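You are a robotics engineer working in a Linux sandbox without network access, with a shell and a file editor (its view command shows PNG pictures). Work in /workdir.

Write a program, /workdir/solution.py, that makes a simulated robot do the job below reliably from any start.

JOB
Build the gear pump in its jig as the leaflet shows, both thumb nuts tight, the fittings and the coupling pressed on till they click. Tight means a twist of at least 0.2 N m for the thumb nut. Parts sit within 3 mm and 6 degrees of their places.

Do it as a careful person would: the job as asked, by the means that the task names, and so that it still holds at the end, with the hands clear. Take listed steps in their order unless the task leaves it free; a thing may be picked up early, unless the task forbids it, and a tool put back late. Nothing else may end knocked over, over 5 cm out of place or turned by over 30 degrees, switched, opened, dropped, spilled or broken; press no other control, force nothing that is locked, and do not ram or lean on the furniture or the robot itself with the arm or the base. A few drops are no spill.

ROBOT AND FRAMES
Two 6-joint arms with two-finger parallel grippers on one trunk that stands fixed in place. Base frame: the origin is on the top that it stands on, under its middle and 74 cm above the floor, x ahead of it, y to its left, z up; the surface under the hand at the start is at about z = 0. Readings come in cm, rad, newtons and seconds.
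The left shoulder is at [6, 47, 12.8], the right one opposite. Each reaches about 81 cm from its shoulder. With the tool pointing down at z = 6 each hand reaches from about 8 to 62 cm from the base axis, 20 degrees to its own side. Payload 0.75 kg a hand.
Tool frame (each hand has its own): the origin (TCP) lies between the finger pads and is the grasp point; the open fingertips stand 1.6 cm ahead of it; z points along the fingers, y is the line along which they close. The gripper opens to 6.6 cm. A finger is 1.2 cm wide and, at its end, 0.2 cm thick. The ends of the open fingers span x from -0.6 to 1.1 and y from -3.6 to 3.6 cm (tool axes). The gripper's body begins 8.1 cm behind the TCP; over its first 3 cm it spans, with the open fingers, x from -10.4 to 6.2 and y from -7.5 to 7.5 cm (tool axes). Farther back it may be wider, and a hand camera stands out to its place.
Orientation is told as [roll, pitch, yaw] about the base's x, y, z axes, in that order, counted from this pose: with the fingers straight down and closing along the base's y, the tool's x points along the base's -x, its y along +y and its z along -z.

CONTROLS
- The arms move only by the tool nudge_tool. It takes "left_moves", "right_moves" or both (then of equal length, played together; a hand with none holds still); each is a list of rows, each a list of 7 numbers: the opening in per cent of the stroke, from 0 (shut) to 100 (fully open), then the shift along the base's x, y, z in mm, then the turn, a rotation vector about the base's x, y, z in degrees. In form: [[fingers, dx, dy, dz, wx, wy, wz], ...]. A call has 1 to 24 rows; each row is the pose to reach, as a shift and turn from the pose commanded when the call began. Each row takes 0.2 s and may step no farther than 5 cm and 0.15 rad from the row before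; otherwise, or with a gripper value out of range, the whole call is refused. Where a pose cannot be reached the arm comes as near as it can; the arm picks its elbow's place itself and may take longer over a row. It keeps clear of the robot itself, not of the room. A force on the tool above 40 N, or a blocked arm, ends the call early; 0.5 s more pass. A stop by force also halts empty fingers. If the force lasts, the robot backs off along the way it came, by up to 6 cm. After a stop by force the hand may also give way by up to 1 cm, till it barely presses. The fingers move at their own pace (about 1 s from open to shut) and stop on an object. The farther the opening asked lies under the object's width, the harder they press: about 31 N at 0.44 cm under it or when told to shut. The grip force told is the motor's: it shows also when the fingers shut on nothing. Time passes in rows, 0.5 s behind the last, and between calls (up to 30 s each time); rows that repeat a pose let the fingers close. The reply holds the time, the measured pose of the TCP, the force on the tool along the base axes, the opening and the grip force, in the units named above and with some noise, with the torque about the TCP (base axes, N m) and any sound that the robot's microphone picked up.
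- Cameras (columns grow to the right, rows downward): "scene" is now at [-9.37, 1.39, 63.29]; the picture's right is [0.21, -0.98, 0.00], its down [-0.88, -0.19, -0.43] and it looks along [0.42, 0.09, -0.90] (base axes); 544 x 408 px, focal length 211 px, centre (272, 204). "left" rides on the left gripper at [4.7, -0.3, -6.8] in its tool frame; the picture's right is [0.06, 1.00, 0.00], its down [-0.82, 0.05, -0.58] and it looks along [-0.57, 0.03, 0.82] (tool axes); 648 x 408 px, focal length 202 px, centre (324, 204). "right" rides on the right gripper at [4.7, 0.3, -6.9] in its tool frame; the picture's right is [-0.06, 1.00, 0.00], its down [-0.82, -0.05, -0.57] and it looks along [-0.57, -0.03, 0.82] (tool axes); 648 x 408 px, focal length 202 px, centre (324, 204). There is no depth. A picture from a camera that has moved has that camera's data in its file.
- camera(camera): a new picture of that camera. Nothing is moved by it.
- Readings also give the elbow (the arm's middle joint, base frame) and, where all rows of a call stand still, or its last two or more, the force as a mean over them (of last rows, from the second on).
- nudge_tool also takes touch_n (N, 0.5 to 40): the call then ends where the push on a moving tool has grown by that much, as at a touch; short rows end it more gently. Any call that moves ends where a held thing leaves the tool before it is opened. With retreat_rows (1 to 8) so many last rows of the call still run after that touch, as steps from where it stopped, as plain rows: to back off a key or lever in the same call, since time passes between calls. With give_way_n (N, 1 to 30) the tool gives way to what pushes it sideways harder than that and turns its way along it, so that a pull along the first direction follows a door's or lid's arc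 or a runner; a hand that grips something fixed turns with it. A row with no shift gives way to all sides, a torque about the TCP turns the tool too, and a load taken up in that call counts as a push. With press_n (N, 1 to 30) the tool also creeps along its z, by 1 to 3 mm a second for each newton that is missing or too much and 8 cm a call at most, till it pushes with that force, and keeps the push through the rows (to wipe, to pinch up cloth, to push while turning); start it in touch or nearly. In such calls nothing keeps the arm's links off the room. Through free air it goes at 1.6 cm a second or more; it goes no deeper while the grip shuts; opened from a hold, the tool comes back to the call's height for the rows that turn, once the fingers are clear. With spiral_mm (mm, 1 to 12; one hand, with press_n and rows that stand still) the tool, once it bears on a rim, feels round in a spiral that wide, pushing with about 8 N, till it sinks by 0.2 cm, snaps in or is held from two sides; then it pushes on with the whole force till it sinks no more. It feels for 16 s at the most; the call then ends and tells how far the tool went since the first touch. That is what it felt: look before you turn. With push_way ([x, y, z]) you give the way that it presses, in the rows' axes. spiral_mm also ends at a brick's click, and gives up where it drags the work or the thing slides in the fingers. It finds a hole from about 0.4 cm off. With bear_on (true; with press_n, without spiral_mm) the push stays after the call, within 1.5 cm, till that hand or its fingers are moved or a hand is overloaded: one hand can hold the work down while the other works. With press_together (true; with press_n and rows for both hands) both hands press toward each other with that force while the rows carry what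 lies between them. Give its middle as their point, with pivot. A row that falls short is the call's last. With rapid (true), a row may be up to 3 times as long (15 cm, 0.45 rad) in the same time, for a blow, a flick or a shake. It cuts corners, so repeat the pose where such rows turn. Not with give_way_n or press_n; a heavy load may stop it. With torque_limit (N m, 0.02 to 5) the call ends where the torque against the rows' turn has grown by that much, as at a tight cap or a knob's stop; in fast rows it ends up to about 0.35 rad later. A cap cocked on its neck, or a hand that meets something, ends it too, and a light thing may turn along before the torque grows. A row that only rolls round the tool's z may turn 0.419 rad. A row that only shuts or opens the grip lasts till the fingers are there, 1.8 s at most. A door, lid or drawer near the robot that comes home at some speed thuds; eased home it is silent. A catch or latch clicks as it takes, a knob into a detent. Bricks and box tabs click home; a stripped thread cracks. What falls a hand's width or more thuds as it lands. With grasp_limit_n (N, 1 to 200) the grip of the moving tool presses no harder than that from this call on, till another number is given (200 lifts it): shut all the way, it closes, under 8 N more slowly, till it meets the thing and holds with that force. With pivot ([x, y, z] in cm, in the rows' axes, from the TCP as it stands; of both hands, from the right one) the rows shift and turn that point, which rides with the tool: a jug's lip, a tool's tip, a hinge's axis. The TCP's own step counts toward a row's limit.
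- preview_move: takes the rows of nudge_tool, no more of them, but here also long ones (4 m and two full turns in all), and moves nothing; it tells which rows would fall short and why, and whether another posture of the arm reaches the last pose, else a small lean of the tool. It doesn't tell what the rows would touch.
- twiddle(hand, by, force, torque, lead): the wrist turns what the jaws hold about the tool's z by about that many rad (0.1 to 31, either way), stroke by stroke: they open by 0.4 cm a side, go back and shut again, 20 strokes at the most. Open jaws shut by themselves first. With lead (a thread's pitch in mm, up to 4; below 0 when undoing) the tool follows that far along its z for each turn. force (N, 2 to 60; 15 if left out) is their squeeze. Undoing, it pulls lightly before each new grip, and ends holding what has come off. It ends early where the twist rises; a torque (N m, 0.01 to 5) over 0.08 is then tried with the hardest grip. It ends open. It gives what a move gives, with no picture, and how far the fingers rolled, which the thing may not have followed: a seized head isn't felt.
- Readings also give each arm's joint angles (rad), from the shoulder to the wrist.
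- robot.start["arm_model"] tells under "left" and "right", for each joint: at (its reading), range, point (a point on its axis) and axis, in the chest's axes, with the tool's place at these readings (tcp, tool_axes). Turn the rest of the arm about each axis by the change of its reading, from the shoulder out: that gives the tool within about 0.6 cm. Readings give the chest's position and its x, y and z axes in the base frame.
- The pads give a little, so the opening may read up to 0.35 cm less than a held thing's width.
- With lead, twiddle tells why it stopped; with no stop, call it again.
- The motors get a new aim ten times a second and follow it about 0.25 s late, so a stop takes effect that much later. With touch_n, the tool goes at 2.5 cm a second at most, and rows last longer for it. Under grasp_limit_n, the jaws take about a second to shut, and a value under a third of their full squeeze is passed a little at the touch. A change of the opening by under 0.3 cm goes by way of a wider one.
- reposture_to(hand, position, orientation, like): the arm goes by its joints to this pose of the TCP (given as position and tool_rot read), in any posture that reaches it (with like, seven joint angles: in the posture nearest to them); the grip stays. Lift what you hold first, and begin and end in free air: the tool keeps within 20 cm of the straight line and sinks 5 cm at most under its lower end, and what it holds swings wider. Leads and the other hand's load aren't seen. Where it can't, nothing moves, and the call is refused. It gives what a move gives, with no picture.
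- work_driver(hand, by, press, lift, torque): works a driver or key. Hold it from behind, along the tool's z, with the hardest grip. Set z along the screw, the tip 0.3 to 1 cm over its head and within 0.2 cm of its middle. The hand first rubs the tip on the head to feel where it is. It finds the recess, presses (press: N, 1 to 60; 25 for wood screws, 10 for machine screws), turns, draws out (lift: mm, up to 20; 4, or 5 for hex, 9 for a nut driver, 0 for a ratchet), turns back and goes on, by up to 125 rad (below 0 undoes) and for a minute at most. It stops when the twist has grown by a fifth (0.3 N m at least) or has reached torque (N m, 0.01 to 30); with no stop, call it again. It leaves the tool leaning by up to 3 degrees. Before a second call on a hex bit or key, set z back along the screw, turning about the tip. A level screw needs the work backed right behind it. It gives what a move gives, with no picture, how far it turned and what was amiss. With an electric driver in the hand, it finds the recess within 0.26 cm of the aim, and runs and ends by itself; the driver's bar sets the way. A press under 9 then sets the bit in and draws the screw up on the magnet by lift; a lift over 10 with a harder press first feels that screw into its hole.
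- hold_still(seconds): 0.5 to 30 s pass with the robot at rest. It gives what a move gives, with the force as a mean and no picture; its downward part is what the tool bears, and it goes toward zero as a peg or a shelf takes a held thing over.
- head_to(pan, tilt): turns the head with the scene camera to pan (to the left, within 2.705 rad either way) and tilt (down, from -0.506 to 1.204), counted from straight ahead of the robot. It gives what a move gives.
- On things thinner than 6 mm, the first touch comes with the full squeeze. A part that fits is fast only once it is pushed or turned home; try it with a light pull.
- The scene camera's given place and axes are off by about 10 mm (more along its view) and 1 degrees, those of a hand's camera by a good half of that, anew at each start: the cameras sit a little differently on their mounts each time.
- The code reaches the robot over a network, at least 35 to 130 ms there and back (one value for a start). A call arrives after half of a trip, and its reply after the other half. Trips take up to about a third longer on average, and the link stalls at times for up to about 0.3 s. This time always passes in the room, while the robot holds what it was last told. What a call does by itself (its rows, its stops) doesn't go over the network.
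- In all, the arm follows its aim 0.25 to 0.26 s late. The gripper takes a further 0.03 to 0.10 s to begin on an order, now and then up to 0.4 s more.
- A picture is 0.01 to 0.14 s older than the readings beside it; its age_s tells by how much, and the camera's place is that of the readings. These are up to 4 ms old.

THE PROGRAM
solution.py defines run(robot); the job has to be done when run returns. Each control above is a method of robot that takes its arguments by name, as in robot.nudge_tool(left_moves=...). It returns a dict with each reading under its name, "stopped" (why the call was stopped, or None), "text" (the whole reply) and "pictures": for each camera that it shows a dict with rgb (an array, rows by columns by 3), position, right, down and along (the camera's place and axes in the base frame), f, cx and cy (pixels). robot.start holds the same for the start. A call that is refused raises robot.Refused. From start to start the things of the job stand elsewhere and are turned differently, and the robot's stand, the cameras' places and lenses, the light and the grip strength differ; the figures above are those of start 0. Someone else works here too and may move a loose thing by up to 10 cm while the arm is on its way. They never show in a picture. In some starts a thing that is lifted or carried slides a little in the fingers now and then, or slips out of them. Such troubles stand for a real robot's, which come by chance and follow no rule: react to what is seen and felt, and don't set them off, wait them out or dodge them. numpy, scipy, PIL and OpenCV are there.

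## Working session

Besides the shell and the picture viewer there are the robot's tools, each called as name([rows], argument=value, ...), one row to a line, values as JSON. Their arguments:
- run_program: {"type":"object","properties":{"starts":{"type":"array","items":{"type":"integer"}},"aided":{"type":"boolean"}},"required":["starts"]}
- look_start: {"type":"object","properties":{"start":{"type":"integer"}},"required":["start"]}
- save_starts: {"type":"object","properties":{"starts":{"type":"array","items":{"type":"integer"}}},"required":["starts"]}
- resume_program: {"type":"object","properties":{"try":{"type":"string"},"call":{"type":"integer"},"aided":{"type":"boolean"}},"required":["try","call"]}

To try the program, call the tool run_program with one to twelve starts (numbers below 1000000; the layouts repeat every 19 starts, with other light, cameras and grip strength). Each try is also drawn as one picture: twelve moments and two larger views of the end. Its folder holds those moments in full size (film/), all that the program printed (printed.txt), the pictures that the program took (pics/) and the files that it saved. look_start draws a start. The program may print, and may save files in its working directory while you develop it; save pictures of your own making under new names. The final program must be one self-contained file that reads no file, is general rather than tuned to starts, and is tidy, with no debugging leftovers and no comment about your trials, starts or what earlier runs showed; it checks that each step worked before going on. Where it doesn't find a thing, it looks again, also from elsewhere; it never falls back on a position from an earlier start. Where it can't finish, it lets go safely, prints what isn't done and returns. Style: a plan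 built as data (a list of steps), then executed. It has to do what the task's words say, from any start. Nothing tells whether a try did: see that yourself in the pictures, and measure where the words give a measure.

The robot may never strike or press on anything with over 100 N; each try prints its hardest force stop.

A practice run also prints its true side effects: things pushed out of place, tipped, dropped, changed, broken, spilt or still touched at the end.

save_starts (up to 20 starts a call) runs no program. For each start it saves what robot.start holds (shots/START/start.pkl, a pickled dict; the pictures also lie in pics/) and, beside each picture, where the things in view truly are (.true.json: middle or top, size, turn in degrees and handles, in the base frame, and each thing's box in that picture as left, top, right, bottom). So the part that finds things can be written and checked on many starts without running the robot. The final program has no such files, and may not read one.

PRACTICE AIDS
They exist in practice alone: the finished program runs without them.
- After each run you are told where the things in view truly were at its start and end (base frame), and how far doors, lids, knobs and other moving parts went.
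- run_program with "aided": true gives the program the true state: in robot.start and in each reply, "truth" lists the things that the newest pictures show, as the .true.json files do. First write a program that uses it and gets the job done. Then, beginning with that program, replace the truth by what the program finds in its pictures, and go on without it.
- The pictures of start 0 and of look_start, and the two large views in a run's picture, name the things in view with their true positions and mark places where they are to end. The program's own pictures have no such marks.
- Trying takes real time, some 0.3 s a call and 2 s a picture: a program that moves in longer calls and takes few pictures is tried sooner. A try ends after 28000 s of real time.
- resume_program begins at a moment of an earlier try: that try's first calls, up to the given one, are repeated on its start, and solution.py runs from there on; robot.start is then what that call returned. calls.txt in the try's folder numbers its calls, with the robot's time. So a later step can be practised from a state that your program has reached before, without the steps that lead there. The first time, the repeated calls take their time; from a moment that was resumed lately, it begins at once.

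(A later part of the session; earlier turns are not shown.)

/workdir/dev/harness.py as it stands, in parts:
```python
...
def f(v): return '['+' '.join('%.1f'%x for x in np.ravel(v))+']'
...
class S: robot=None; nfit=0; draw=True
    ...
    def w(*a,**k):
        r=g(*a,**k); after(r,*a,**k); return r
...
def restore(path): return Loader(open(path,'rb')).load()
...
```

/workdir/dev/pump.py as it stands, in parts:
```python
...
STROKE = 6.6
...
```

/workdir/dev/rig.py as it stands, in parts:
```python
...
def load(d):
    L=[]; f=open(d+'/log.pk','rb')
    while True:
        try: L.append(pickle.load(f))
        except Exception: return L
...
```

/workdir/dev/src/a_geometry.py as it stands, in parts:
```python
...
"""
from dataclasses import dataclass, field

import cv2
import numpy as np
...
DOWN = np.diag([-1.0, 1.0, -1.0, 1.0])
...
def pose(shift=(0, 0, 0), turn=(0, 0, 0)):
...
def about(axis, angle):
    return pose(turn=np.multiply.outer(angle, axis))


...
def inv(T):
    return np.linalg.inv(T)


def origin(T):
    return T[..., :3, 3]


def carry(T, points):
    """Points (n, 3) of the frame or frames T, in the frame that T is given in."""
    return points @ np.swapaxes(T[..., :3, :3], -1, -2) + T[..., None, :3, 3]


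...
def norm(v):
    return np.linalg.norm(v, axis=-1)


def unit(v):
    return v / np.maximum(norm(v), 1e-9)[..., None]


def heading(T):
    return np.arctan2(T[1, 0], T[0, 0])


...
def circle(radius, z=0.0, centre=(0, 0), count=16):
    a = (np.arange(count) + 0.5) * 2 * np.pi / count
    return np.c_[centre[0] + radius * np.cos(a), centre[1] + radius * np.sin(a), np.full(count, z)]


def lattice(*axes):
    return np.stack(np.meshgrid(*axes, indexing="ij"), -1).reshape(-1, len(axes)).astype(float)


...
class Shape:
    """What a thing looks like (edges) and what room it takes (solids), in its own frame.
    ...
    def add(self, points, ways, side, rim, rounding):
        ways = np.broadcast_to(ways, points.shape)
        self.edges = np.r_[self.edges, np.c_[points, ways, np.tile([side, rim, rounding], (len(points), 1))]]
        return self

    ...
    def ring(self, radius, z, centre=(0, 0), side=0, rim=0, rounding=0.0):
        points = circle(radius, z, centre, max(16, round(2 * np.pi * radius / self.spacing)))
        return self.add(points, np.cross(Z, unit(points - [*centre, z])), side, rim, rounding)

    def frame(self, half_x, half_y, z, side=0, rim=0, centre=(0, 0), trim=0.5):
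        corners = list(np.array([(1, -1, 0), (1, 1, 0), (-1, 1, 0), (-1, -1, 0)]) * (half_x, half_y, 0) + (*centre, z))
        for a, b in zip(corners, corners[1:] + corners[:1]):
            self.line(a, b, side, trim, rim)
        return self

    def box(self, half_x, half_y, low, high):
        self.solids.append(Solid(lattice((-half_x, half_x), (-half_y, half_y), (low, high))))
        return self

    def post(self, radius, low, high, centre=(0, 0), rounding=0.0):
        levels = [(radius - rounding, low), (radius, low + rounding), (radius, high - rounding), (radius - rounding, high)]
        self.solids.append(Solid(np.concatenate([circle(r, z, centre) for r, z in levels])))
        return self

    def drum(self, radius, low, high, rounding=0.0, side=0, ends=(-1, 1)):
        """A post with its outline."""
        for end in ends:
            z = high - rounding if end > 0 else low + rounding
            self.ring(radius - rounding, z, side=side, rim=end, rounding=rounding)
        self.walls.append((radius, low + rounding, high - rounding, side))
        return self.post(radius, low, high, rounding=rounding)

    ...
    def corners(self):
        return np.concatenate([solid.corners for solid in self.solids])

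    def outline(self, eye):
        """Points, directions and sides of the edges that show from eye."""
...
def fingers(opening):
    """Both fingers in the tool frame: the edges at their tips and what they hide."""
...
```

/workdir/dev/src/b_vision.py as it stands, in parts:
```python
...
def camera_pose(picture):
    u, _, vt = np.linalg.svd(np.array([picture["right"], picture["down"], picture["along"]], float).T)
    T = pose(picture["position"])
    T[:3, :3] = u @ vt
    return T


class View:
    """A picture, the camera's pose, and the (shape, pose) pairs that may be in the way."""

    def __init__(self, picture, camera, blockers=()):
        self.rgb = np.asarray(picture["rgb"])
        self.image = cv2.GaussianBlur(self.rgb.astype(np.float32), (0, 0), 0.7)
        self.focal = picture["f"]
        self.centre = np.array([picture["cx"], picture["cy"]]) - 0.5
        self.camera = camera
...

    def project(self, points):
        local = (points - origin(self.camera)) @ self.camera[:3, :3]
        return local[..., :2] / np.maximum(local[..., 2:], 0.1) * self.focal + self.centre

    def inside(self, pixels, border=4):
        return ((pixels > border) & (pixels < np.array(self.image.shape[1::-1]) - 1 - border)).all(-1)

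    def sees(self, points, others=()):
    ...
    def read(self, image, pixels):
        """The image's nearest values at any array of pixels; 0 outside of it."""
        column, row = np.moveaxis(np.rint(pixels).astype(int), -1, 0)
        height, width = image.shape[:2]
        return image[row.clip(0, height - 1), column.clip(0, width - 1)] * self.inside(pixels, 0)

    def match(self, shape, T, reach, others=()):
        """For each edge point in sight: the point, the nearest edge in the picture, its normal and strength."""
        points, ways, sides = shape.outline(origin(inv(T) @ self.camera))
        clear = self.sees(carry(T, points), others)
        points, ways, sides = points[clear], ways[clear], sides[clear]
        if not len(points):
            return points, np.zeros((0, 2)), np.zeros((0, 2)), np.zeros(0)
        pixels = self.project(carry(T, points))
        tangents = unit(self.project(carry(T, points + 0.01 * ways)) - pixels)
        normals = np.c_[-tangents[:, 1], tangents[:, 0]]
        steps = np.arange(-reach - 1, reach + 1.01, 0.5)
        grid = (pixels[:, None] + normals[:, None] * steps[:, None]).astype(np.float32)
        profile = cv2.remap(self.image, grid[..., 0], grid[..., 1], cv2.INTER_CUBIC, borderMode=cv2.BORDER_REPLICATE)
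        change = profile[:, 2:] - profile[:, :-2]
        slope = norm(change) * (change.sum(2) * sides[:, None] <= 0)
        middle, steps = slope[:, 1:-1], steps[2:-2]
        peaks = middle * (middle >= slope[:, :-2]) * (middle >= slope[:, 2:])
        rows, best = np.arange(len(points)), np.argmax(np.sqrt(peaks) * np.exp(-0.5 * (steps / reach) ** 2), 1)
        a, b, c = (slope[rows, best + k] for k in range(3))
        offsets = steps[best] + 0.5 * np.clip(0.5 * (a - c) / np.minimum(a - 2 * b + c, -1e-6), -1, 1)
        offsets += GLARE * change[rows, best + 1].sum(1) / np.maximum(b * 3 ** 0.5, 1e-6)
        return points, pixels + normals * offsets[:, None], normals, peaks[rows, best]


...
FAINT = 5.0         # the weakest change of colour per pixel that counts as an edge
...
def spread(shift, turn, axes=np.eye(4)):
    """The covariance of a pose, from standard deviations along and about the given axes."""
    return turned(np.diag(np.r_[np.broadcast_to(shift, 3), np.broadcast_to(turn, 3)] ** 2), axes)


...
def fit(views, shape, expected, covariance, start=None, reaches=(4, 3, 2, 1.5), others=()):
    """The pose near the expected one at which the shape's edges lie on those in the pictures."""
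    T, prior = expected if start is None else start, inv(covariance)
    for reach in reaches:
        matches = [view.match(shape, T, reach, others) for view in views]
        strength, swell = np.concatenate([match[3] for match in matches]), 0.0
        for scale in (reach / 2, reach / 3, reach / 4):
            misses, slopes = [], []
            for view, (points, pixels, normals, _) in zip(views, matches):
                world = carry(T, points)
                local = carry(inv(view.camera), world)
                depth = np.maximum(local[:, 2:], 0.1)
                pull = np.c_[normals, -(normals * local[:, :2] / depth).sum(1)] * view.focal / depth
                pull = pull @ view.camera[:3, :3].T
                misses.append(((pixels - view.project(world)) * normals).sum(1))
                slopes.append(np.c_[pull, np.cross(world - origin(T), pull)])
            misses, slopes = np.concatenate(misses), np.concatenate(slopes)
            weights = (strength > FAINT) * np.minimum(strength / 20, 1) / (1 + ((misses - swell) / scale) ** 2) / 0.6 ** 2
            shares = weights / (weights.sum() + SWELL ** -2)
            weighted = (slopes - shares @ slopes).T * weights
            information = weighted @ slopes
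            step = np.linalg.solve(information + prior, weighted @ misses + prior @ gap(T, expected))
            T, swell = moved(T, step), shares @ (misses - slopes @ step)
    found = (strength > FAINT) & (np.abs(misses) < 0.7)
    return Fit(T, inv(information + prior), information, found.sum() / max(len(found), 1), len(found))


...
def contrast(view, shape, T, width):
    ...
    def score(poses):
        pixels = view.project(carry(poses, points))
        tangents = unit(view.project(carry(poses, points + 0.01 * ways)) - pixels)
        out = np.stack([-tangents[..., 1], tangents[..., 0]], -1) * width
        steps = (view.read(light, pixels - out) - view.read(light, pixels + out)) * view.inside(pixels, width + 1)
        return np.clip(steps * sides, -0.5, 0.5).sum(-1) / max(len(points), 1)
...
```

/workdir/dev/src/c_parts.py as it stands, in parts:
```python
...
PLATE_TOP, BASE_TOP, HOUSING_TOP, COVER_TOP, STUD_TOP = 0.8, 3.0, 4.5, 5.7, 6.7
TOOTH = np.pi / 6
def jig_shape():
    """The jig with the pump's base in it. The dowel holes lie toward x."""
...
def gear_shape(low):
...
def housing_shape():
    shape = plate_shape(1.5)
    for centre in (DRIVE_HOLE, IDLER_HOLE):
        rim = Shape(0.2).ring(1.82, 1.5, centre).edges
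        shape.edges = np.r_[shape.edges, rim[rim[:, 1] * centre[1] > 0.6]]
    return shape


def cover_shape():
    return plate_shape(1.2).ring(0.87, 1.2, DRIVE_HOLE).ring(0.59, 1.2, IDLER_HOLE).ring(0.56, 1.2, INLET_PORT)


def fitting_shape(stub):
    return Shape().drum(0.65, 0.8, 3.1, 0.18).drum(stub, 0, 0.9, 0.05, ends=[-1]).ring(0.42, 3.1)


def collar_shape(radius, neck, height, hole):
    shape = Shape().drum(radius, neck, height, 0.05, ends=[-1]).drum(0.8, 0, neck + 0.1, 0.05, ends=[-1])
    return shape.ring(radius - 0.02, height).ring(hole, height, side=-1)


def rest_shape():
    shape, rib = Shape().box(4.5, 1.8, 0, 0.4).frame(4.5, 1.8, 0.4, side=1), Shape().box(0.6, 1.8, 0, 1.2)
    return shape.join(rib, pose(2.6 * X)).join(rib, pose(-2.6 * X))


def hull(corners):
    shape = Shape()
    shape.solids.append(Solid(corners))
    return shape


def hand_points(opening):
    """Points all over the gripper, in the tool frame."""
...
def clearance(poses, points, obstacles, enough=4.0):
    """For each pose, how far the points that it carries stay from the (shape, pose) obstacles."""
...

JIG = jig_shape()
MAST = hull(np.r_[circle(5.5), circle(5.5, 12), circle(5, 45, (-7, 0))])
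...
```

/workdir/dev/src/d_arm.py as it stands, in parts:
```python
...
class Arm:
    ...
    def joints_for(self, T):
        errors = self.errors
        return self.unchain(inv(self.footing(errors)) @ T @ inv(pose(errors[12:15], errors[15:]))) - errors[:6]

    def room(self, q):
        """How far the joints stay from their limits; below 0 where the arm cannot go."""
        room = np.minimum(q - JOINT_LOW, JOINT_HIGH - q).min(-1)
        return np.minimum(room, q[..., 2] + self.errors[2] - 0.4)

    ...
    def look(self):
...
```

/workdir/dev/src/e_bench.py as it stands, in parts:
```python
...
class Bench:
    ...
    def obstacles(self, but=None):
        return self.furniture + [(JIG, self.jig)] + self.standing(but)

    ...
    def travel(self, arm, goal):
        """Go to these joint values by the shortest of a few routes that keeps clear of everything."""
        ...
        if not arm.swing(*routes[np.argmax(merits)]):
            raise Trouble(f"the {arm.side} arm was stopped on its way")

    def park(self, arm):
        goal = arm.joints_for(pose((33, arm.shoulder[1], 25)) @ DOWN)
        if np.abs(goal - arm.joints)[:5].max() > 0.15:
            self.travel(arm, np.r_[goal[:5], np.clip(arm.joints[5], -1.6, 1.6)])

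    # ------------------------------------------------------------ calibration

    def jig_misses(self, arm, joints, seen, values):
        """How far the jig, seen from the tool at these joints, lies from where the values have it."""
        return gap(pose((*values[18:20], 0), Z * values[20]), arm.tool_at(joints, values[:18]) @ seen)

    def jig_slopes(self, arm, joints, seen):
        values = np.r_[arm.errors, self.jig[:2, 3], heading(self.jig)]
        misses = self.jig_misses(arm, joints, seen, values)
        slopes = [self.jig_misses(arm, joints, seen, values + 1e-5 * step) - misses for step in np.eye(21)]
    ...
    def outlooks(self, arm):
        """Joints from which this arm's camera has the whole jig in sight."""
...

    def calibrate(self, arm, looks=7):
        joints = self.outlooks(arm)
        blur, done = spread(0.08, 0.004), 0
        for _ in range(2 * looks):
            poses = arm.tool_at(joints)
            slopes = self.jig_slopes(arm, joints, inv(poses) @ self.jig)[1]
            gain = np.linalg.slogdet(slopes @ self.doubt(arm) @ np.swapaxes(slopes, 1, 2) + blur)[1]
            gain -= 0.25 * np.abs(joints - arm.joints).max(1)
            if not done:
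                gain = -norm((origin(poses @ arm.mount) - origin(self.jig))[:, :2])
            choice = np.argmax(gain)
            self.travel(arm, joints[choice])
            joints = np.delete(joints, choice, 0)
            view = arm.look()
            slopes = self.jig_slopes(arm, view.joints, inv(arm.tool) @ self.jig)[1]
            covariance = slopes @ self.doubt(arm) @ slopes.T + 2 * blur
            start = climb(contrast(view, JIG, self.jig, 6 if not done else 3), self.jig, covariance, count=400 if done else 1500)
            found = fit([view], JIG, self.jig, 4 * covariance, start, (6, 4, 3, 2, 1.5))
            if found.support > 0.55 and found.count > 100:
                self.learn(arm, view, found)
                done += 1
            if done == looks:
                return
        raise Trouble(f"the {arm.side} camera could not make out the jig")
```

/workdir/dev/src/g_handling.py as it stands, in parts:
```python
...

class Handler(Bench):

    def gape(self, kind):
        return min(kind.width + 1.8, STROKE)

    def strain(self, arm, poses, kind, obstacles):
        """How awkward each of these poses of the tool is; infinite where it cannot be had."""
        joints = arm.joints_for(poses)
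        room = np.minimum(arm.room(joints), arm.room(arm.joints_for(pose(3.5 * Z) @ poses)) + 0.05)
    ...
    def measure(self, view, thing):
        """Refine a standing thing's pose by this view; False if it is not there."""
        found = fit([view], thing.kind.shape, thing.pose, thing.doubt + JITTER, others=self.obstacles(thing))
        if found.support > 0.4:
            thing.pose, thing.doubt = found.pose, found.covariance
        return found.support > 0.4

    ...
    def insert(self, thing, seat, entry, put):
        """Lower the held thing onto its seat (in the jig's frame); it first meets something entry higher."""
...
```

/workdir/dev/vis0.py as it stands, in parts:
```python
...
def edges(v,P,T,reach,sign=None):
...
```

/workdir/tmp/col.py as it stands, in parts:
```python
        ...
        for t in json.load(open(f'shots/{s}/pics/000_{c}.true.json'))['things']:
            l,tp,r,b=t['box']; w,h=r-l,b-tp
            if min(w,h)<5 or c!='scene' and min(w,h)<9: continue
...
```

View /workdir/tmp/a.png

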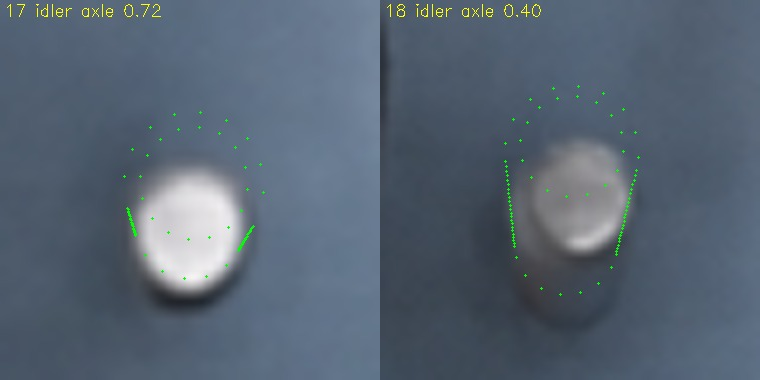

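```bash
cd /workdir && python -c "
import json; d=json.load(open('shots/0/pics/000_scene.true.json')); print(d.keys()); print(d['things'][0]); print({k:str(v)[:300] for k,v in d.items() if k!='things'})"
```

```text
dict_keys(['time_s', 'things'])
{'name': 'idler axle', 'centre': [21.0, 7.7, 1.4], 'size': [1.0, 1.0, 3.8], 'yaw': -87.0, 'tilt': 54, 'foot_top_z': [-0.2, 3.1], 'box': [268, 190, 274, 202]}
{'time_s': '0.0'}
```

```bash
cd /workdir && sed -i "s/            l,tp,r,b=t\['box'\]/            if 'box' not in t: continue\n            l,tp,r,b=t['box']/" tmp/col.py && python tmp/col.py
```

```text
0 scene [ 99 110 119]; 0 left [105 118 130]
1 scene [107 132 152]; 1 left [142 166 187]
2 scene [120 140 155]; 2 left [105 119 132]
3 scene [ 97 120 140]; 3 left [111 132 150]
4 scene [ 96 112 127]; 4 left [ 95 110 125]
5 scene [100 115 126]; 5 left [ 95 106 118]
6 scene [118 141 161]; 6 left [114 134 149]
7 scene [ 94 114 138]; 7 left [ 85 106 129]
8 scene [ 86 102 120]; 8 left [ 86 108 129]
9 scene [130 140 150]; 9 left [119 128 139]
10 scene [ 90 109 132]; 10 left [101 107 119]
11 scene [102 118 131]; 11 left [ 93 105 118]
12 scene [123 142 154]; 12 left [112 129 138]
13 scene [ 97 112 125]; 13 left [114 133 151]
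14 scene [118 142 157]; 14 left [111 137 152]
15 scene [110 128 144]; 15 left [118 136 151]
16 scene [ 99 119 144]; 16 left [114 134 157]
17 scene [ 82  99 117]; 17 left [ 90 108 128]
18 scene [120 142 164]; 18 left [114 135 156]
```

View /workdir/tmp/a.png

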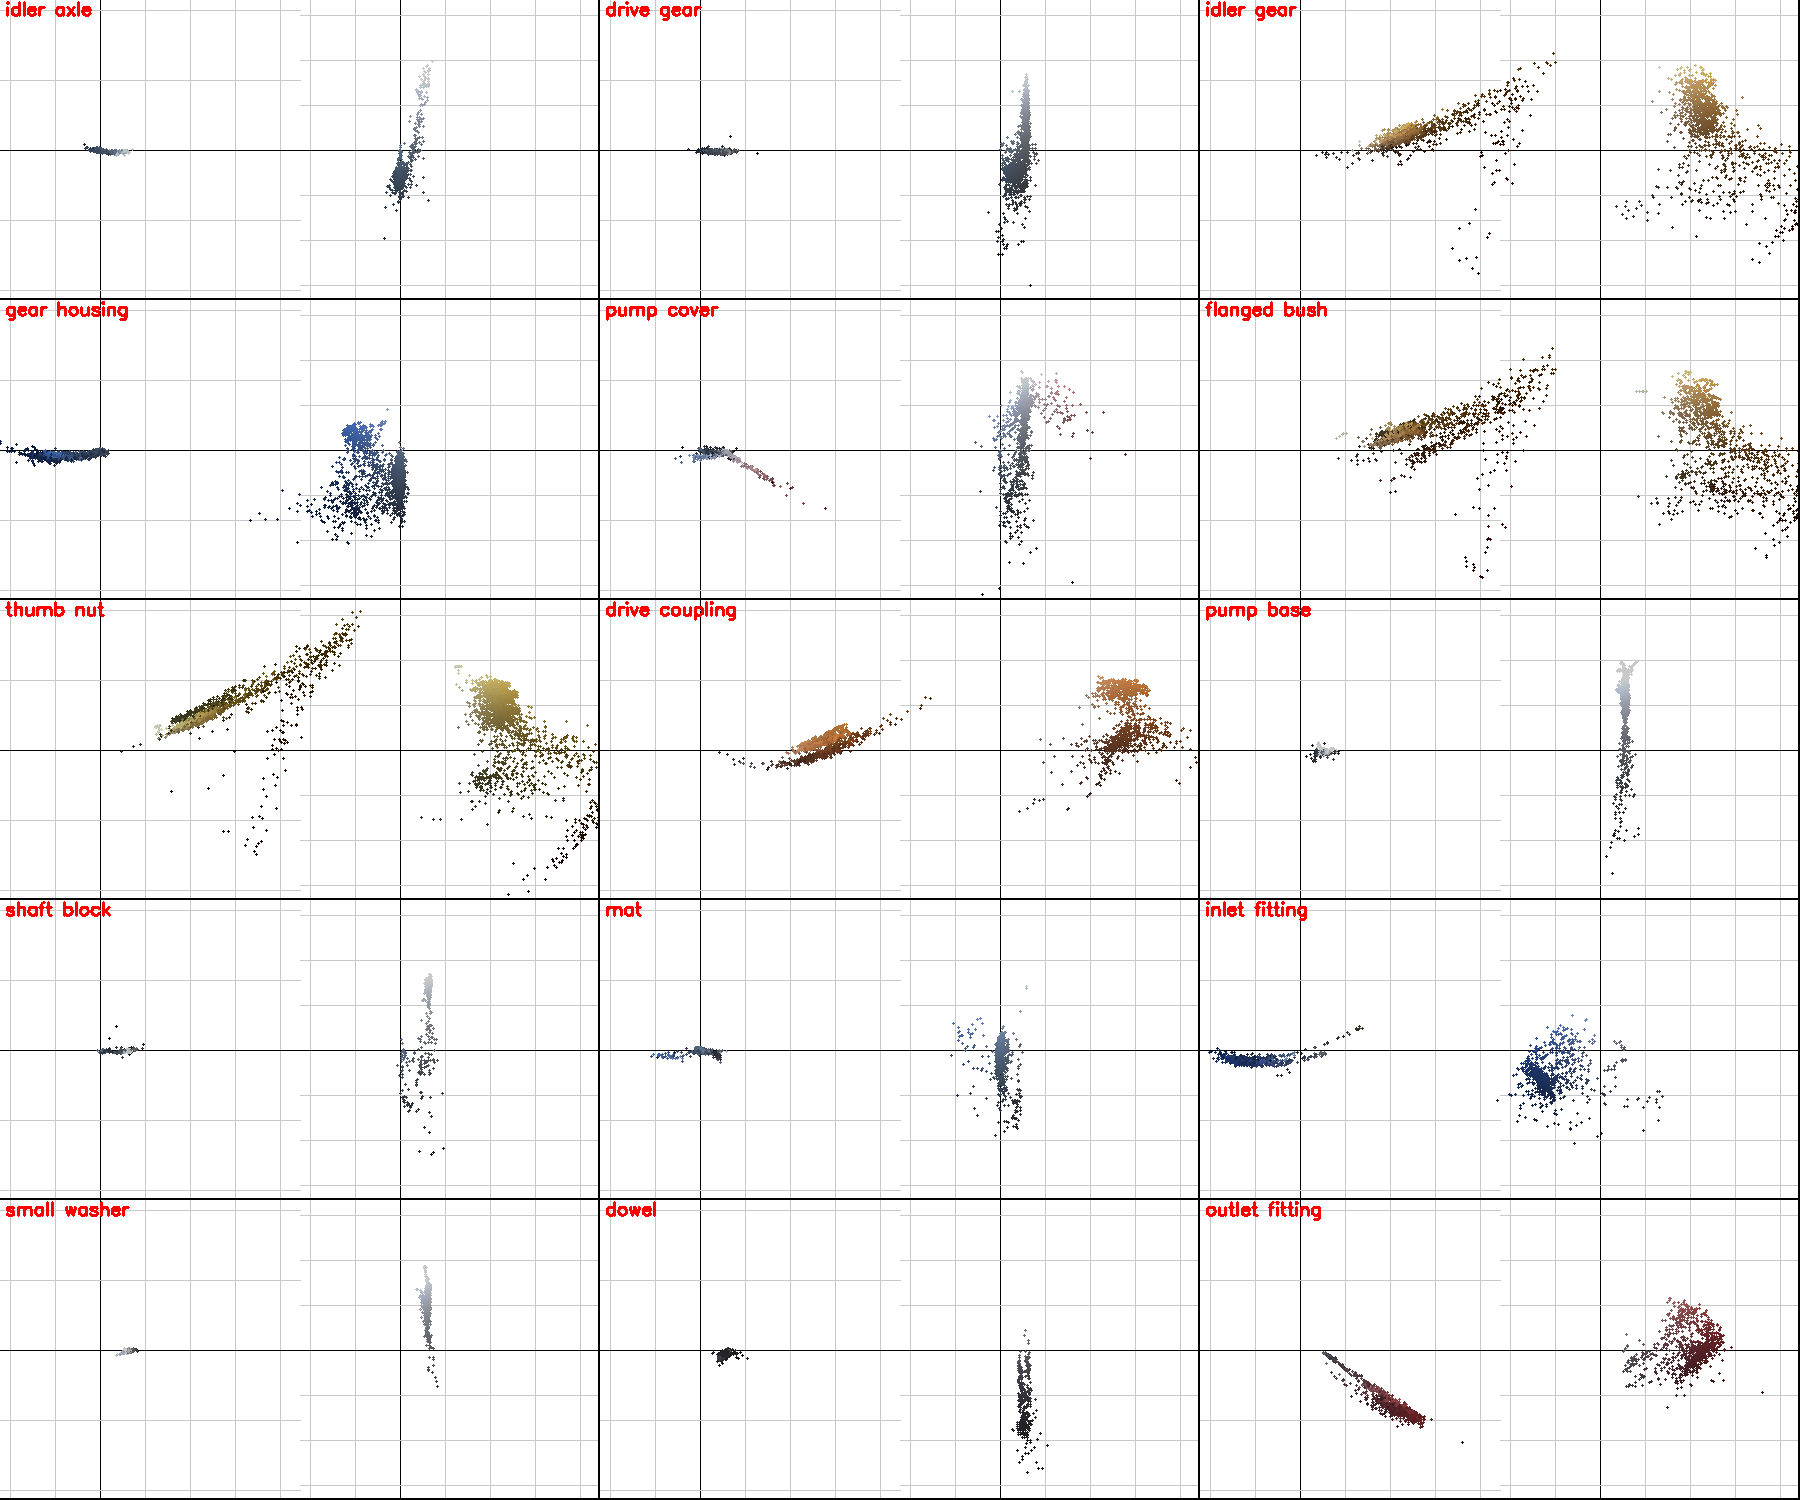

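```bash
cd /workdir && python - <<'E'
s=open('dev/src/b_vision.py').read()
a=s.index('class View:'); b=s.index('    def project(')
s=s[:a]+'''def ramp(values, low, high):
    return np.clip((values - low) / (high - low), 0, 1)


class View:
    """A picture, the camera's pose, and the (shape, pose) pairs that may be in the way."""

    def __init__(self, picture, camera, blockers=()):
        self.rgb = np.asarray(picture["rgb"])
        self.image = cv2.GaussianBlur(self.rgb.astype(np.float32), (0, 0), 0.7)
        self.focal = picture["f"]
        self.centre = np.array([picture["cx"], picture["cy"]]) - 0.5
        self.camera = camera
        self.blockers = list(blockers)

    @cached_property
    def paints(self):
        """How much each pixel looks like each paint, with the mat's colour as the measure."""
        pixels = self.project(lattice(np.arange(0, 50, 0.5), np.arange(-40, 40, 0.5), [0]))
        column, row = np.unique(pixels[self.inside(pixels)].astype(int), axis=0).T
        colours = self.image[row, column] + 8
        warmth = np.log(colours[:, 0] / colours[:, 2])
        colours = colours[(warmth < -0.12) & (warmth > -0.6) & (colours[:, 1] > 50)]
        mat = np.median(colours, 0) if len(colours) > 30 else np.array([110, 127, 147])
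        red, green, blue = np.moveaxis((self.image + 8) / mat * [0.865, 1, 1.155], -1, 0).astype(np.float32)
        warmth, light = np.log(red / blue), np.log((red + green + blue) / 3)
        hue, warm = (green - blue) / np.maximum(red - blue, 1e-3), ramp(warmth, 0.17, 0.45)
        grey = ramp(warmth, -0.21, -0.11) * (1 - warm)

        def tinted(low, high):
            return warm * ramp(hue, low - 0.06, low + 0.06) * ramp(hue, high + 0.06, high - 0.06)
        return {"blue": ramp(warmth, -0.42, -0.62), "red": tinted(-0.6, 0.17), "orange": tinted(0.17, 0.46),
                "bronze": tinted(0.44, 0.72), "brass": tinted(0.7, 1.2), "steel": grey * ramp(light, -0.6, -0.25),
                "white": grey * ramp(light, 0.05, 0.35), "black": ramp(light, -0.45, -0.8) * (1 - warm) * ramp(warmth, -0.45, -0.3),
                "mat": ramp(np.abs(warmth + 0.29), 0.17, 0.08)}

    @cached_property
    def grain(self):
        """For each pixel, the way that the colour changes (as twice its angle), nearly full from a faint edge on."""
        across, down = (cv2.Sobel(self.image, -1, *order, scale=1 / 8) for order in ((1, 0), (0, 1)))
        grain = np.stack([(across ** 2 - down ** 2).sum(2), 2 * (across * down).sum(2)], -1)
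        return grain / (norm(grain)[..., None] + FAINT ** 2)

    def covered(self, things, margin):
        """The pixels that these (shape, pose) pairs cover, grown by a margin in pixels."""
        mask = np.zeros(self.image.shape[:2], np.uint8)
        for shape, T in things:
            for solid in shape.solids:
                local = carry(inv(self.camera) @ T, solid.corners)
                ahead, behind = local[local[:, 2] > 0.5], local[local[:, 2] <= 0.5]
                shares = (ahead[:, None, 2:] - 0.5) / (ahead[:, None, 2:] - behind[:, 2:])
                local = np.r_[ahead, (ahead[:, None] + shares * (behind - ahead[:, None])).reshape(-1, 3)]
                if len(local):
                    cv2.fillConvexPoly(mask, cv2.convexHull(np.rint(self.project(carry(self.camera, local))).astype(np.int32)), 1)
        return cv2.dilate(mask, np.ones((2 * margin + 1,) * 2, np.uint8)) > 0

'''+s[b:]
s=s.replace('''        return image[row.clip(0, height - 1), column.clip(0, width - 1)] * self.inside(pixels, 0)''','''        inside = self.inside(pixels, 0)
        return image[row.clip(0, height - 1), column.clip(0, width - 1)] * (inside if image.ndim == 2 else inside[..., None])''')
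# weigh edge points by the length of edge that they stand for
s=s.replace('''"""For each edge point in sight: the point, the nearest edge in the picture, its normal and strength."""''','''"""For each edge point in sight: the point, the nearest edge in the picture, its normal, strength and share."""''')
s=s.replace('''            return points, np.zeros((0, 2)), np.zeros((0, 2)), np.zeros(0)
        pixels = self.project(carry(T, points))
        tangents = unit(self.project(carry(T, points + 0.01 * ways)) - pixels)
        normals = np.c_[-tangents[:, 1], tangents[:, 0]]
''','''            return points, np.zeros((0, 2)), np.zeros((0, 2)), np.zeros(0), np.zeros(0)
        pixels, normals, shares = self.trace(T, points, ways)
''')
s=s.replace('''normals, peaks[rows, best]
''','''normals, peaks[rows, best], shares
''')
s=s.replace('''    def match(''','''    def trace(self, T, points, ways):
        """Edge points as pixels, with their outward normals and how much of their length shows."""
        pixels = self.project(carry(T, points))
        tangents = self.project(carry(T, points + 0.01 * ways)) - pixels
        lengths = norm(tangents)
        return pixels, unit(tangents)[..., ::-1] * [-1, 1], lengths / lengths.max(-1, keepdims=True).clip(1e-9)

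    def match(''')
s=s.replace('''        strength, swell = np.concatenate([match[3] for match in matches]), 0.0
''','''        strength, lengths = (np.concatenate([match[k] for match in matches]) for k in (3, 4))
        swell = 0.0
''')
s=s.replace("(points, pixels, normals, _) in zip","(points, pixels, normals, *_) in zip")
s=s.replace("weights = (strength > FAINT) * np.minimum(strength / 20, 1) /","weights = (strength > FAINT) * np.minimum(strength / 20, 1) * lengths /")
s=s.replace("found.sum() / max(len(found), 1), len(found))","found @ lengths / max(lengths.sum(), 1e-9), len(found))")
s=s.replace('''        pixels = view.project(carry(poses, points))
        tangents = unit(view.project(carry(poses, points + 0.01 * ways)) - pixels)
        out = np.stack([-tangents[..., 1], tangents[..., 0]], -1) * width
''','''        pixels, normals, _ = view.trace(poses, points, ways)
        out = normals * width
''')
s+='''

def likeness(view, kind, T, blur, others=()):
    """A score for poses near T: how well the picture's edges and paints agree with the kind's."""
    points, ways, _ = kind.shape.outline(origin(inv(T) @ view.camera))
    chosen = np.flatnonzero(view.sees(carry(T, points), others))
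    chosen = chosen[np.random.default_rng(0).permutation(len(chosen))[:90]]
    points, ways, grain = points[chosen], ways[chosen], cv2.GaussianBlur(view.grain, (0, 0), blur)
    marks = [(paint, spots[view.sees(carry(T, spots), others)], weight) for paint, spots, weight in kind.marks]

    def score(poses):
        total = np.zeros(len(poses))
        if len(points):
            pixels, normals, lengths = view.trace(poses, points, ways)
            doubled = np.stack([normals[..., 0] ** 2 - normals[..., 1] ** 2, 2 * normals[..., 0] * normals[..., 1]], -1)
            total += ((view.read(grain, pixels) * doubled).sum(-1) * lengths).sum(-1) / lengths.sum(-1)
        for paint, spots, weight in marks:
            if len(spots):
                total += (0.6 if weight > 0 else 0.3) * weight * view.read(view.paints[paint], view.project(carry(poses, spots))).mean(-1)
        return total
    return score
'''
open('dev/src/b_vision.py','w').write(s)

s=open('dev/src/a_geometry.py').read()
s=s.replace("from dataclasses import dataclass, field\n","from dataclasses import dataclass\nfrom functools import cached_property\n")
open('dev/src/a_geometry.py','w').write(s)

s=open('dev/src/c_parts.py').read()
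a=s.index('JIG = jig_shape()')
s=s[:a]+'''def round_marks(paint, z, inner, outer):
    """Paint that shows on these circles, and not on those."""
    return [(paint, np.concatenate([circle(radius, z, count=12) for radius in radii]), weight)
            for radii, weight in ((inner, 1), (outer, -1))]


def border(half_x, half_y, z, centre=(0, 0)):
    return Shape(min(half_x, half_y, 2) / 2).frame(half_x, half_y, z, centre=centre, trim=0).edges[:, :3]


def box_marks(paint, half_x, half_y, z, weight=1.0):
    return [(paint, border(half_x - 0.5, half_y - 0.5, z), weight), (paint, border(half_x + 0.8, half_y + 0.8, z), -weight)]


@dataclass(eq=False)
class Kind:
    """A sort of thing. Its frame has its origin under its middle and z up, as it is fitted."""
    name: str
    shape: Shape
    marks: list                 # (paint, points at one height, weight)
    turns: int = 24             # in how many ways round it is the same; 24 if it is round
    width: float = 0.0          # between the fingers
    grip: float = 0.0           # how high on it they pinch
    bearings: tuple = (0,)      # how the tool may be turned to it about z
    steepest: float = 0.53      # how far the tool may lean

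    def __post_init__(self):
        self.height = self.shape.corners[:, 2].max()
        self.spins = about(Z, np.arange(self.turns) * 2 * np.pi / self.turns)
        self.round = self.turns == 24


@dataclass(eq=False)
class Thing:
    kind: Kind
    pose: np.ndarray            # on the bench, or in the tool frame while it is held
    doubt: np.ndarray           # the covariance of that pose
    holder: object = None       # the arm that holds it
    fitted: bool = False


MAST = hull(np.r_[circle(5.5), circle(5.5, 12), circle(5, 45, (-7, 0))])
ARM_FOOT = Shape().post(12, 0, 2.5).post(8, 0, 16)
JIG = jig_shape()
STAND = Kind("jig", JIG, box_marks("black", 5, 11, PLATE_TOP, 0.7) + box_marks("steel", 2.7, 6.7, BASE_TOP, 0.3), 2)
LEAFLET = Kind("leaflet", hull(np.r_[lattice((0, 19.3), (-21, 21), [0]), lattice([13.4], (-21, 21), [26.5])]),
               [("steel", lattice([1], range(-20, 21), [2]), 0.6), ("steel", lattice([1], (-23, -22, 22, 23), [2]), -0.1),
                ("mat", lattice([-1], range(-20, 21), [0]), 0.4)], 1)
CARTON = Kind("carton", Shape().box(7, 10, 0, 11), box_marks("bronze", 7, 10, 11), 2)
SHAFT_BLOCK = Kind("shaft block", Shape().box(8.8, 2.3, 0, 1.8).frame(8.8, 2.3, 1.8, side=1), box_marks("white", 8.8, 2.3, 1.8), 2)
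FITTING_BLOCK = Kind("fitting block", Shape().box(7, 2.3, 0, 1.8).frame(7, 2.3, 1.8, side=1), box_marks("white", 7, 2.3, 1.8), 2)
REST = Kind("ribbed rest", rest_shape(), box_marks("white", 4.5, 1.8, 0.5), 2)

CROSSWISE = (np.pi / 2, -np.pi / 2)
LABELS = [("red", border(0.3, 0.6, 1.2, (1.8, -1.9)), 0.5), ("blue", border(0.3, 0.5, 1.2, (-1.8, -1.8)), 0.3)]
AXLE = Kind("idler axle", Shape().drum(0.5, 0, 3.8, 0.15).ring(0.38, 3.79, side=1), round_marks("steel", 3.8, [0.2], [1.1]), 24, 1.0, 2.7)
DOWEL = Kind("dowel", Shape().drum(0.4, 0, 3.6, 0.12, side=-1), round_marks("black", 3.2, [0.2], [1.1]), 24, 0.8, 2.6)
DRIVE_GEAR = Kind("drive gear", gear_shape(1.1).drum(0.5, 0, 6.2, 0.15), round_marks("steel", 2.5, [0.8, 1.1], [2.3]), 12, 1.0, 4.6, (0, TOOTH / 2))
IDLER_GEAR = Kind("idler gear", gear_shape(0).ring(0.52, 1.4, side=-1), round_marks("bronze", 1.4, [0.9, 1.3], [2.3]), 12, 3.4, 0.7, (TOOTH / 2,), 0.36)
HOUSING = Kind("housing", housing_shape(), box_marks("blue", 2.7, 6.7, 1.5), 1, 5.4, 0.75, CROSSWISE)
COVER = Kind("cover", cover_shape(), box_marks("steel", 2.7, 6.7, 1.2, 0.6) + LABELS, 1, 5.4, 0.6, CROSSWISE)
WASHER = Kind("washer", Shape().drum(1.0, 0, 0.3, 0.05).ring(0.46, 0.3), round_marks("steel", 0.3, [0.75], [1.5]), 24, 2.0, 0.1, steepest=0.36)
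BUSH = Kind("bush", collar_shape(1.1, 1.0, 2.0, 0.52), round_marks("bronze", 2.0, [0.8], [1.8]), 24, 2.2, 1.5)
NUT = Kind("thumb nut", collar_shape(1.33, 1.2, 2.4, 0.44), round_marks("brass", 2.4, [0.9], [2.0]), 24, 2.66, 1.7)
INLET = Kind("inlet fitting", fitting_shape(0.49), round_marks("blue", 2.3, [0.45], [1.4]), 24, 1.3, 2.2)
OUTLET = Kind("outlet fitting", fitting_shape(0.39), round_marks("red", 2.3, [0.45], [1.4]), 24, 1.3, 2.2)
COUPLING = Kind("coupling", Shape().drum(1.24, 0, 3.0, 0.09), round_marks("orange", 3.0, [0.4, 0.9], [2.0]), 24, 2.5, 2.2)
'''
open('dev/src/c_parts.py','w').write(s)
E
cat > dev/src/f_finding.py <<'E'


# ---------------------------------------------------------------- finding things

CELL = 0.25
ROWS, COLUMNS = np.arange(-10, 72, CELL), np.arange(-56, 56, CELL)
CELLS = lattice(ROWS, COLUMNS, [0]).reshape(len(ROWS), len(COLUMNS), 3)


class Chart:
    """Several views of the bench laid over each other, with what is known blanked out."""

    def __init__(self, views, furniture):
        self.views = views
        self.clear = [~view.covered(view.blockers + furniture, 4) for view in views]
        self.paints = [dict(view.paints) for view in views]

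    def blank(self, thing):
        """Take the paints of this thing out of the pictures."""
        paints = {paint for paint, _, _ in thing.kind.marks}
        paints |= {"steel", "white"} if paints & {"steel", "white"} else set()
        for view, own in zip(self.views, self.paints):
            margin = 1 + int(0.5 * view.focal / norm(origin(thing.pose) - origin(view.camera)))
            free = ~view.covered([(thing.kind.shape, thing.pose)], min(margin, 8))
            for paint in own if thing.kind in (LEAFLET, CARTON) else paints:
                own[paint] = own[paint] * free

    def layer(self, paint, z, slack):
        """How much of a paint shows at each cell of that height, or within slack cells of it."""
        total, weights = 0.0, 0.02
        for view, clear, paints in zip(self.views, self.clear, self.paints):
            points = CELLS + z * Z
            pixels = view.project(points).astype(np.float32)
            sight = origin(view.camera) - points
            weight = cv2.remap(clear.astype(np.float32), pixels, None, cv2.INTER_NEAREST)
            weight *= (sight @ view.camera[:3, 2] < -1) * np.minimum(sight[..., 2] * 1200 / norm(sight) ** 3, 1)
            values = cv2.remap(paints[paint].astype(np.float32), pixels, None, cv2.INTER_LINEAR)
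            total, weights = total + weight * cv2.dilate(values, np.ones((2 * slack + 1,) * 2)), weights + weight
        return (total / weights).astype(np.float32)

    def spot(self, kind, allowed, foot=0.0, count=1):
        """The best (score, pose) pairs for a kind that stands on the allowed cells."""
        slight = kind.shape.corners[:, 0].max() < 0.7
        layers = [self.layer(paint, foot + spots[0, 2], int(slight and weight > 0)) for paint, spots, weight in kind.marks]
        reach = int(max(norm(spots[:, :2]).max() for _, spots, _ in kind.marks) / CELL) + 2
        angles = [0.0] if kind.turns > 2 else np.radians(np.arange(0, 360 / kind.turns, 4))
        best, bearing = np.full(CELLS.shape[:2], -9.0), np.zeros(CELLS.shape[:2])
        for angle in angles:
            scores = 0
            for layer, (_, spots, weight) in zip(layers, kind.marks):
                kernel = np.zeros((2 * reach + 1,) * 2, np.float32)
                np.add.at(kernel, tuple(np.rint(carry(about(Z, angle), spots)[:, :2] / CELL).astype(int).T + reach), weight / len(spots))
                scores = scores + cv2.filter2D(layer, -1, kernel, borderType=cv2.BORDER_CONSTANT)
            bearing[scores > best] = angle
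            best = np.maximum(best, scores)
        best, found = np.where(allowed, best, -9), []
        for _ in range(count):
            cell = np.unravel_index(np.argmax(best), best.shape)
            found.append((best[cell], pose(CELLS[cell] + foot * Z, bearing[cell] * Z)))
            best = np.where(norm(CELLS - CELLS[cell]) < 2.2, -9, best)
        return found


class Finder(Bench):

    def overview(self):
        """A picture from the head, with both arms out of the way."""
        for arm in self.arms:
            self.park(arm)
        self.robot.head_to(pan=0.0, tilt=1.1)
        picture = self.robot.camera(camera="scene")["pictures"]["scene"]
        return View(picture, camera_pose(picture))

    def sweep(self, spots, views, looks):
        """Add pictures from the hands to the views till these spots are well seen."""
        random, count = np.random.default_rng(len(views)), 500

        def sharpness(cameras, lens):
            local = carry(inv(cameras), spots)
            heights = origin(cameras)[..., 2:]
            seen = lens.read(~lens.covered(lens.blockers, 4), lens.project(carry(lens.camera, local))) * (local[..., 2] > 1)
            return seen * np.minimum(heights * 800 / norm(local) ** 3, 1)

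        options = []
        for arm in self.arms:
            places = spots[random.integers(len(spots), size=count)] + random.uniform((-12, -12, 15), (12, 12, 24), (count, 3))
            poses = pose(places, random.uniform(-0.4, 0.4, (count, 3)) * [1, 1, 0]) @ about(Z, random.uniform(-np.pi, np.pi, count)) @ DOWN
            joints = arm.joints_for(poses)
            keep = (arm.room(joints) > 0.05) & (np.abs(joints[:, 3]) < 0.7)
            keep[keep] = clearance(poses[keep], hand_points(STROKE)[::2], self.obstacles(), 5) > 4.5
            lens = View(arm.lens, arm.mount, [(fingers(STROKE), pose())])
            options.append((arm, joints[keep], sharpness(poses[keep] @ arm.mount, lens)))
        seen, chosen = sum((sharpness(view.camera, view) for view in views), np.zeros(len(spots))), []
        for _ in range(looks):
            gains = [(np.exp(-seen) * (1 - np.exp(-gain))).sum(-1) for _, _, gain in options]
            side = np.argmax([gain.max(initial=0) for gain in gains])
            if len(gains[side]):
                arm, joints, gain = options[side]
                chosen.append((side, joints[np.argmax(gains[side])]))
                seen = seen + gain[np.argmax(gains[side])]
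        for side, joints in sorted(chosen, key=lambda choice: (choice[0], choice[1][5])):
            arm = self.take_turn(self.arms[side])
            arm.grip = 100.0
            self.travel(arm, joints)
            views.append(arm.look())
        return views
E
python - <<'E'
s=open('/workdir/dev/src/e_bench.py').read()
s=s.replace('''    # ------------------------------------------------------------ calibration
''','''    def take_turn(self, arm):
        for other in self.arms:
            if other is not arm:
                self.park(other)
        return arm

    # ------------------------------------------------------------ calibration
''')
s=s.replace('''    def calibrate(self, arm, looks=7):
        joints = self.outlooks(arm)
        blur, done = spread(0.08, 0.004), 0''','''    def calibrate(self, arm, looks=7):
        """Look at the jig from the places that tell most about the arm's errors. Returns the views."""
        joints, views = self.outlooks(self.take_turn(arm)), []
        blur, done = spread(0.08, 0.004), 0''')
s=s.replace('''                done += 1
            if done == looks:
                return
''','''                views.append(view)
                done += 1
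            if done == looks:
                return views
''')
open('/workdir/dev/src/e_bench.py','w').write(s)
s=open('/workdir/dev/src/g_handling.py').read()
s=s.replace("class Handler(Bench):","class Handler(Finder):")
open('/workdir/dev/src/g_handling.py','w').write(s)
E
python dev/build.py; cat > tmp/sc.py <<'E'
import sys; sys.path.insert(0,'/workdir/dev')
from harness import *
L=rig.load('runs/013_start16'); pics=[r['pictures'][kw['camera']] for n,kw,r,t in L if n=='camera']
b,_=restore('runs/013_start16/ck/38.pk')
v=View(pics[0],camera_pose(pics[0])); t0=time.time(); ch=Chart([v],b.furniture[:3])
for k in (STAND,LEAFLET,CARTON,HOUSING,COVER,SHAFT_BLOCK,FITTING_BLOCK,REST,IDLER_GEAR,BUSH,NUT,COUPLING,INLET,OUTLET,DRIVE_GEAR,AXLE):
    r=ch.spot(k,(CELLS[...,0]>-5)&(abs(CELLS[...,1])<48)&(CELLS[...,0]<(54 if k is not CARTON else 70)),count=2); print(k.name,[(round(float(s),2),f(origin(T)[:2]),round(57.3*heading(T))) for s,T in r],round(time.time()-t0,1)); ch.blank(Thing(k,r[0][1],None))
im=cv2.resize(v.rgb[:,:,::-1],None,fx=2.4,fy=2.4,interpolation=cv2.INTER_CUBIC)
a=b.arms[0]; w=View(pics[1],a.mount,[(fingers(6.6),pose())]); h=w.rgb[:,:,::-1].copy(); h[w.covered(w.blockers,4),2]=150
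im=np.hstack([im,np.vstack([h,np.zeros((im.shape[0]-408,648,3),np.uint8)])]); cv2.imwrite('tmp/a.png',im)
E
python tmp/sc.py
```

```text
jig [(0.81, '[25.8 -6.2]', 0), (0.56, '[25.8 -4.0]', 0)] 3.1
leaflet [(0.87, '[40.8 -10.8]', 0), (0.84, '[40.8 -8.5]', -4)] 9.1
carton [(0.4, '[44.0 -45.0]', 172), (0.36, '[51.8 -46.0]', 176)] 10.8
housing [(0.9, '[25.0 18.5]', 176), (0.57, '[24.8 16.2]', 176)] 15.3
cover [(0.74, '[34.8 13.5]', -28), (0.54, '[15.0 -28.0]', 0)] 24.2
shaft block [(0.92, '[16.8 17.8]', 84), (0.69, '[15.2 -26.2]', 88)] 26.1
fitting block [(0.91, '[15.2 -27.8]', 88), (0.62, '[15.2 -25.5]', 88)] 28.5
ribbed rest [(0.29, '[12.8 -8.0]', 88), (0.26, '[10.2 -10.5]', 172)] 30.2
idler gear [(0.47, '[22.2 -20.8]', 0), (0.44, '[8.5 -25.8]', 0)] 30.3
bush [(0.64, '[27.8 -23.0]', 0), (0.62, '[8.8 -25.2]', 0)] 30.4
thumb nut [(0.52, '[27.0 -22.8]', 0), (0.51, '[8.2 -25.2]', 0)] 30.5
coupling [(0.7, '[32.0 -1.2]', 0), (0.42, '[34.2 -1.2]', 0)] 30.6
inlet fitting [(0.93, '[16.5 1.5]', 0), (0.0, '[16.5 -30.5]', 0)] 30.7
outlet fitting [(0.87, '[25.2 -36.5]', 0), (0.23, '[31.5 -1.8]', 0)] 30.8
drive gear [(0.74, '[30.5 31.0]', 0), (0.51, '[25.5 -36.8]', 0)] 30.9
idler axle [(0.84, '[13.2 34.5]', 0), (0.84, '[6.2 -24.5]', 0)] 31.0
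```

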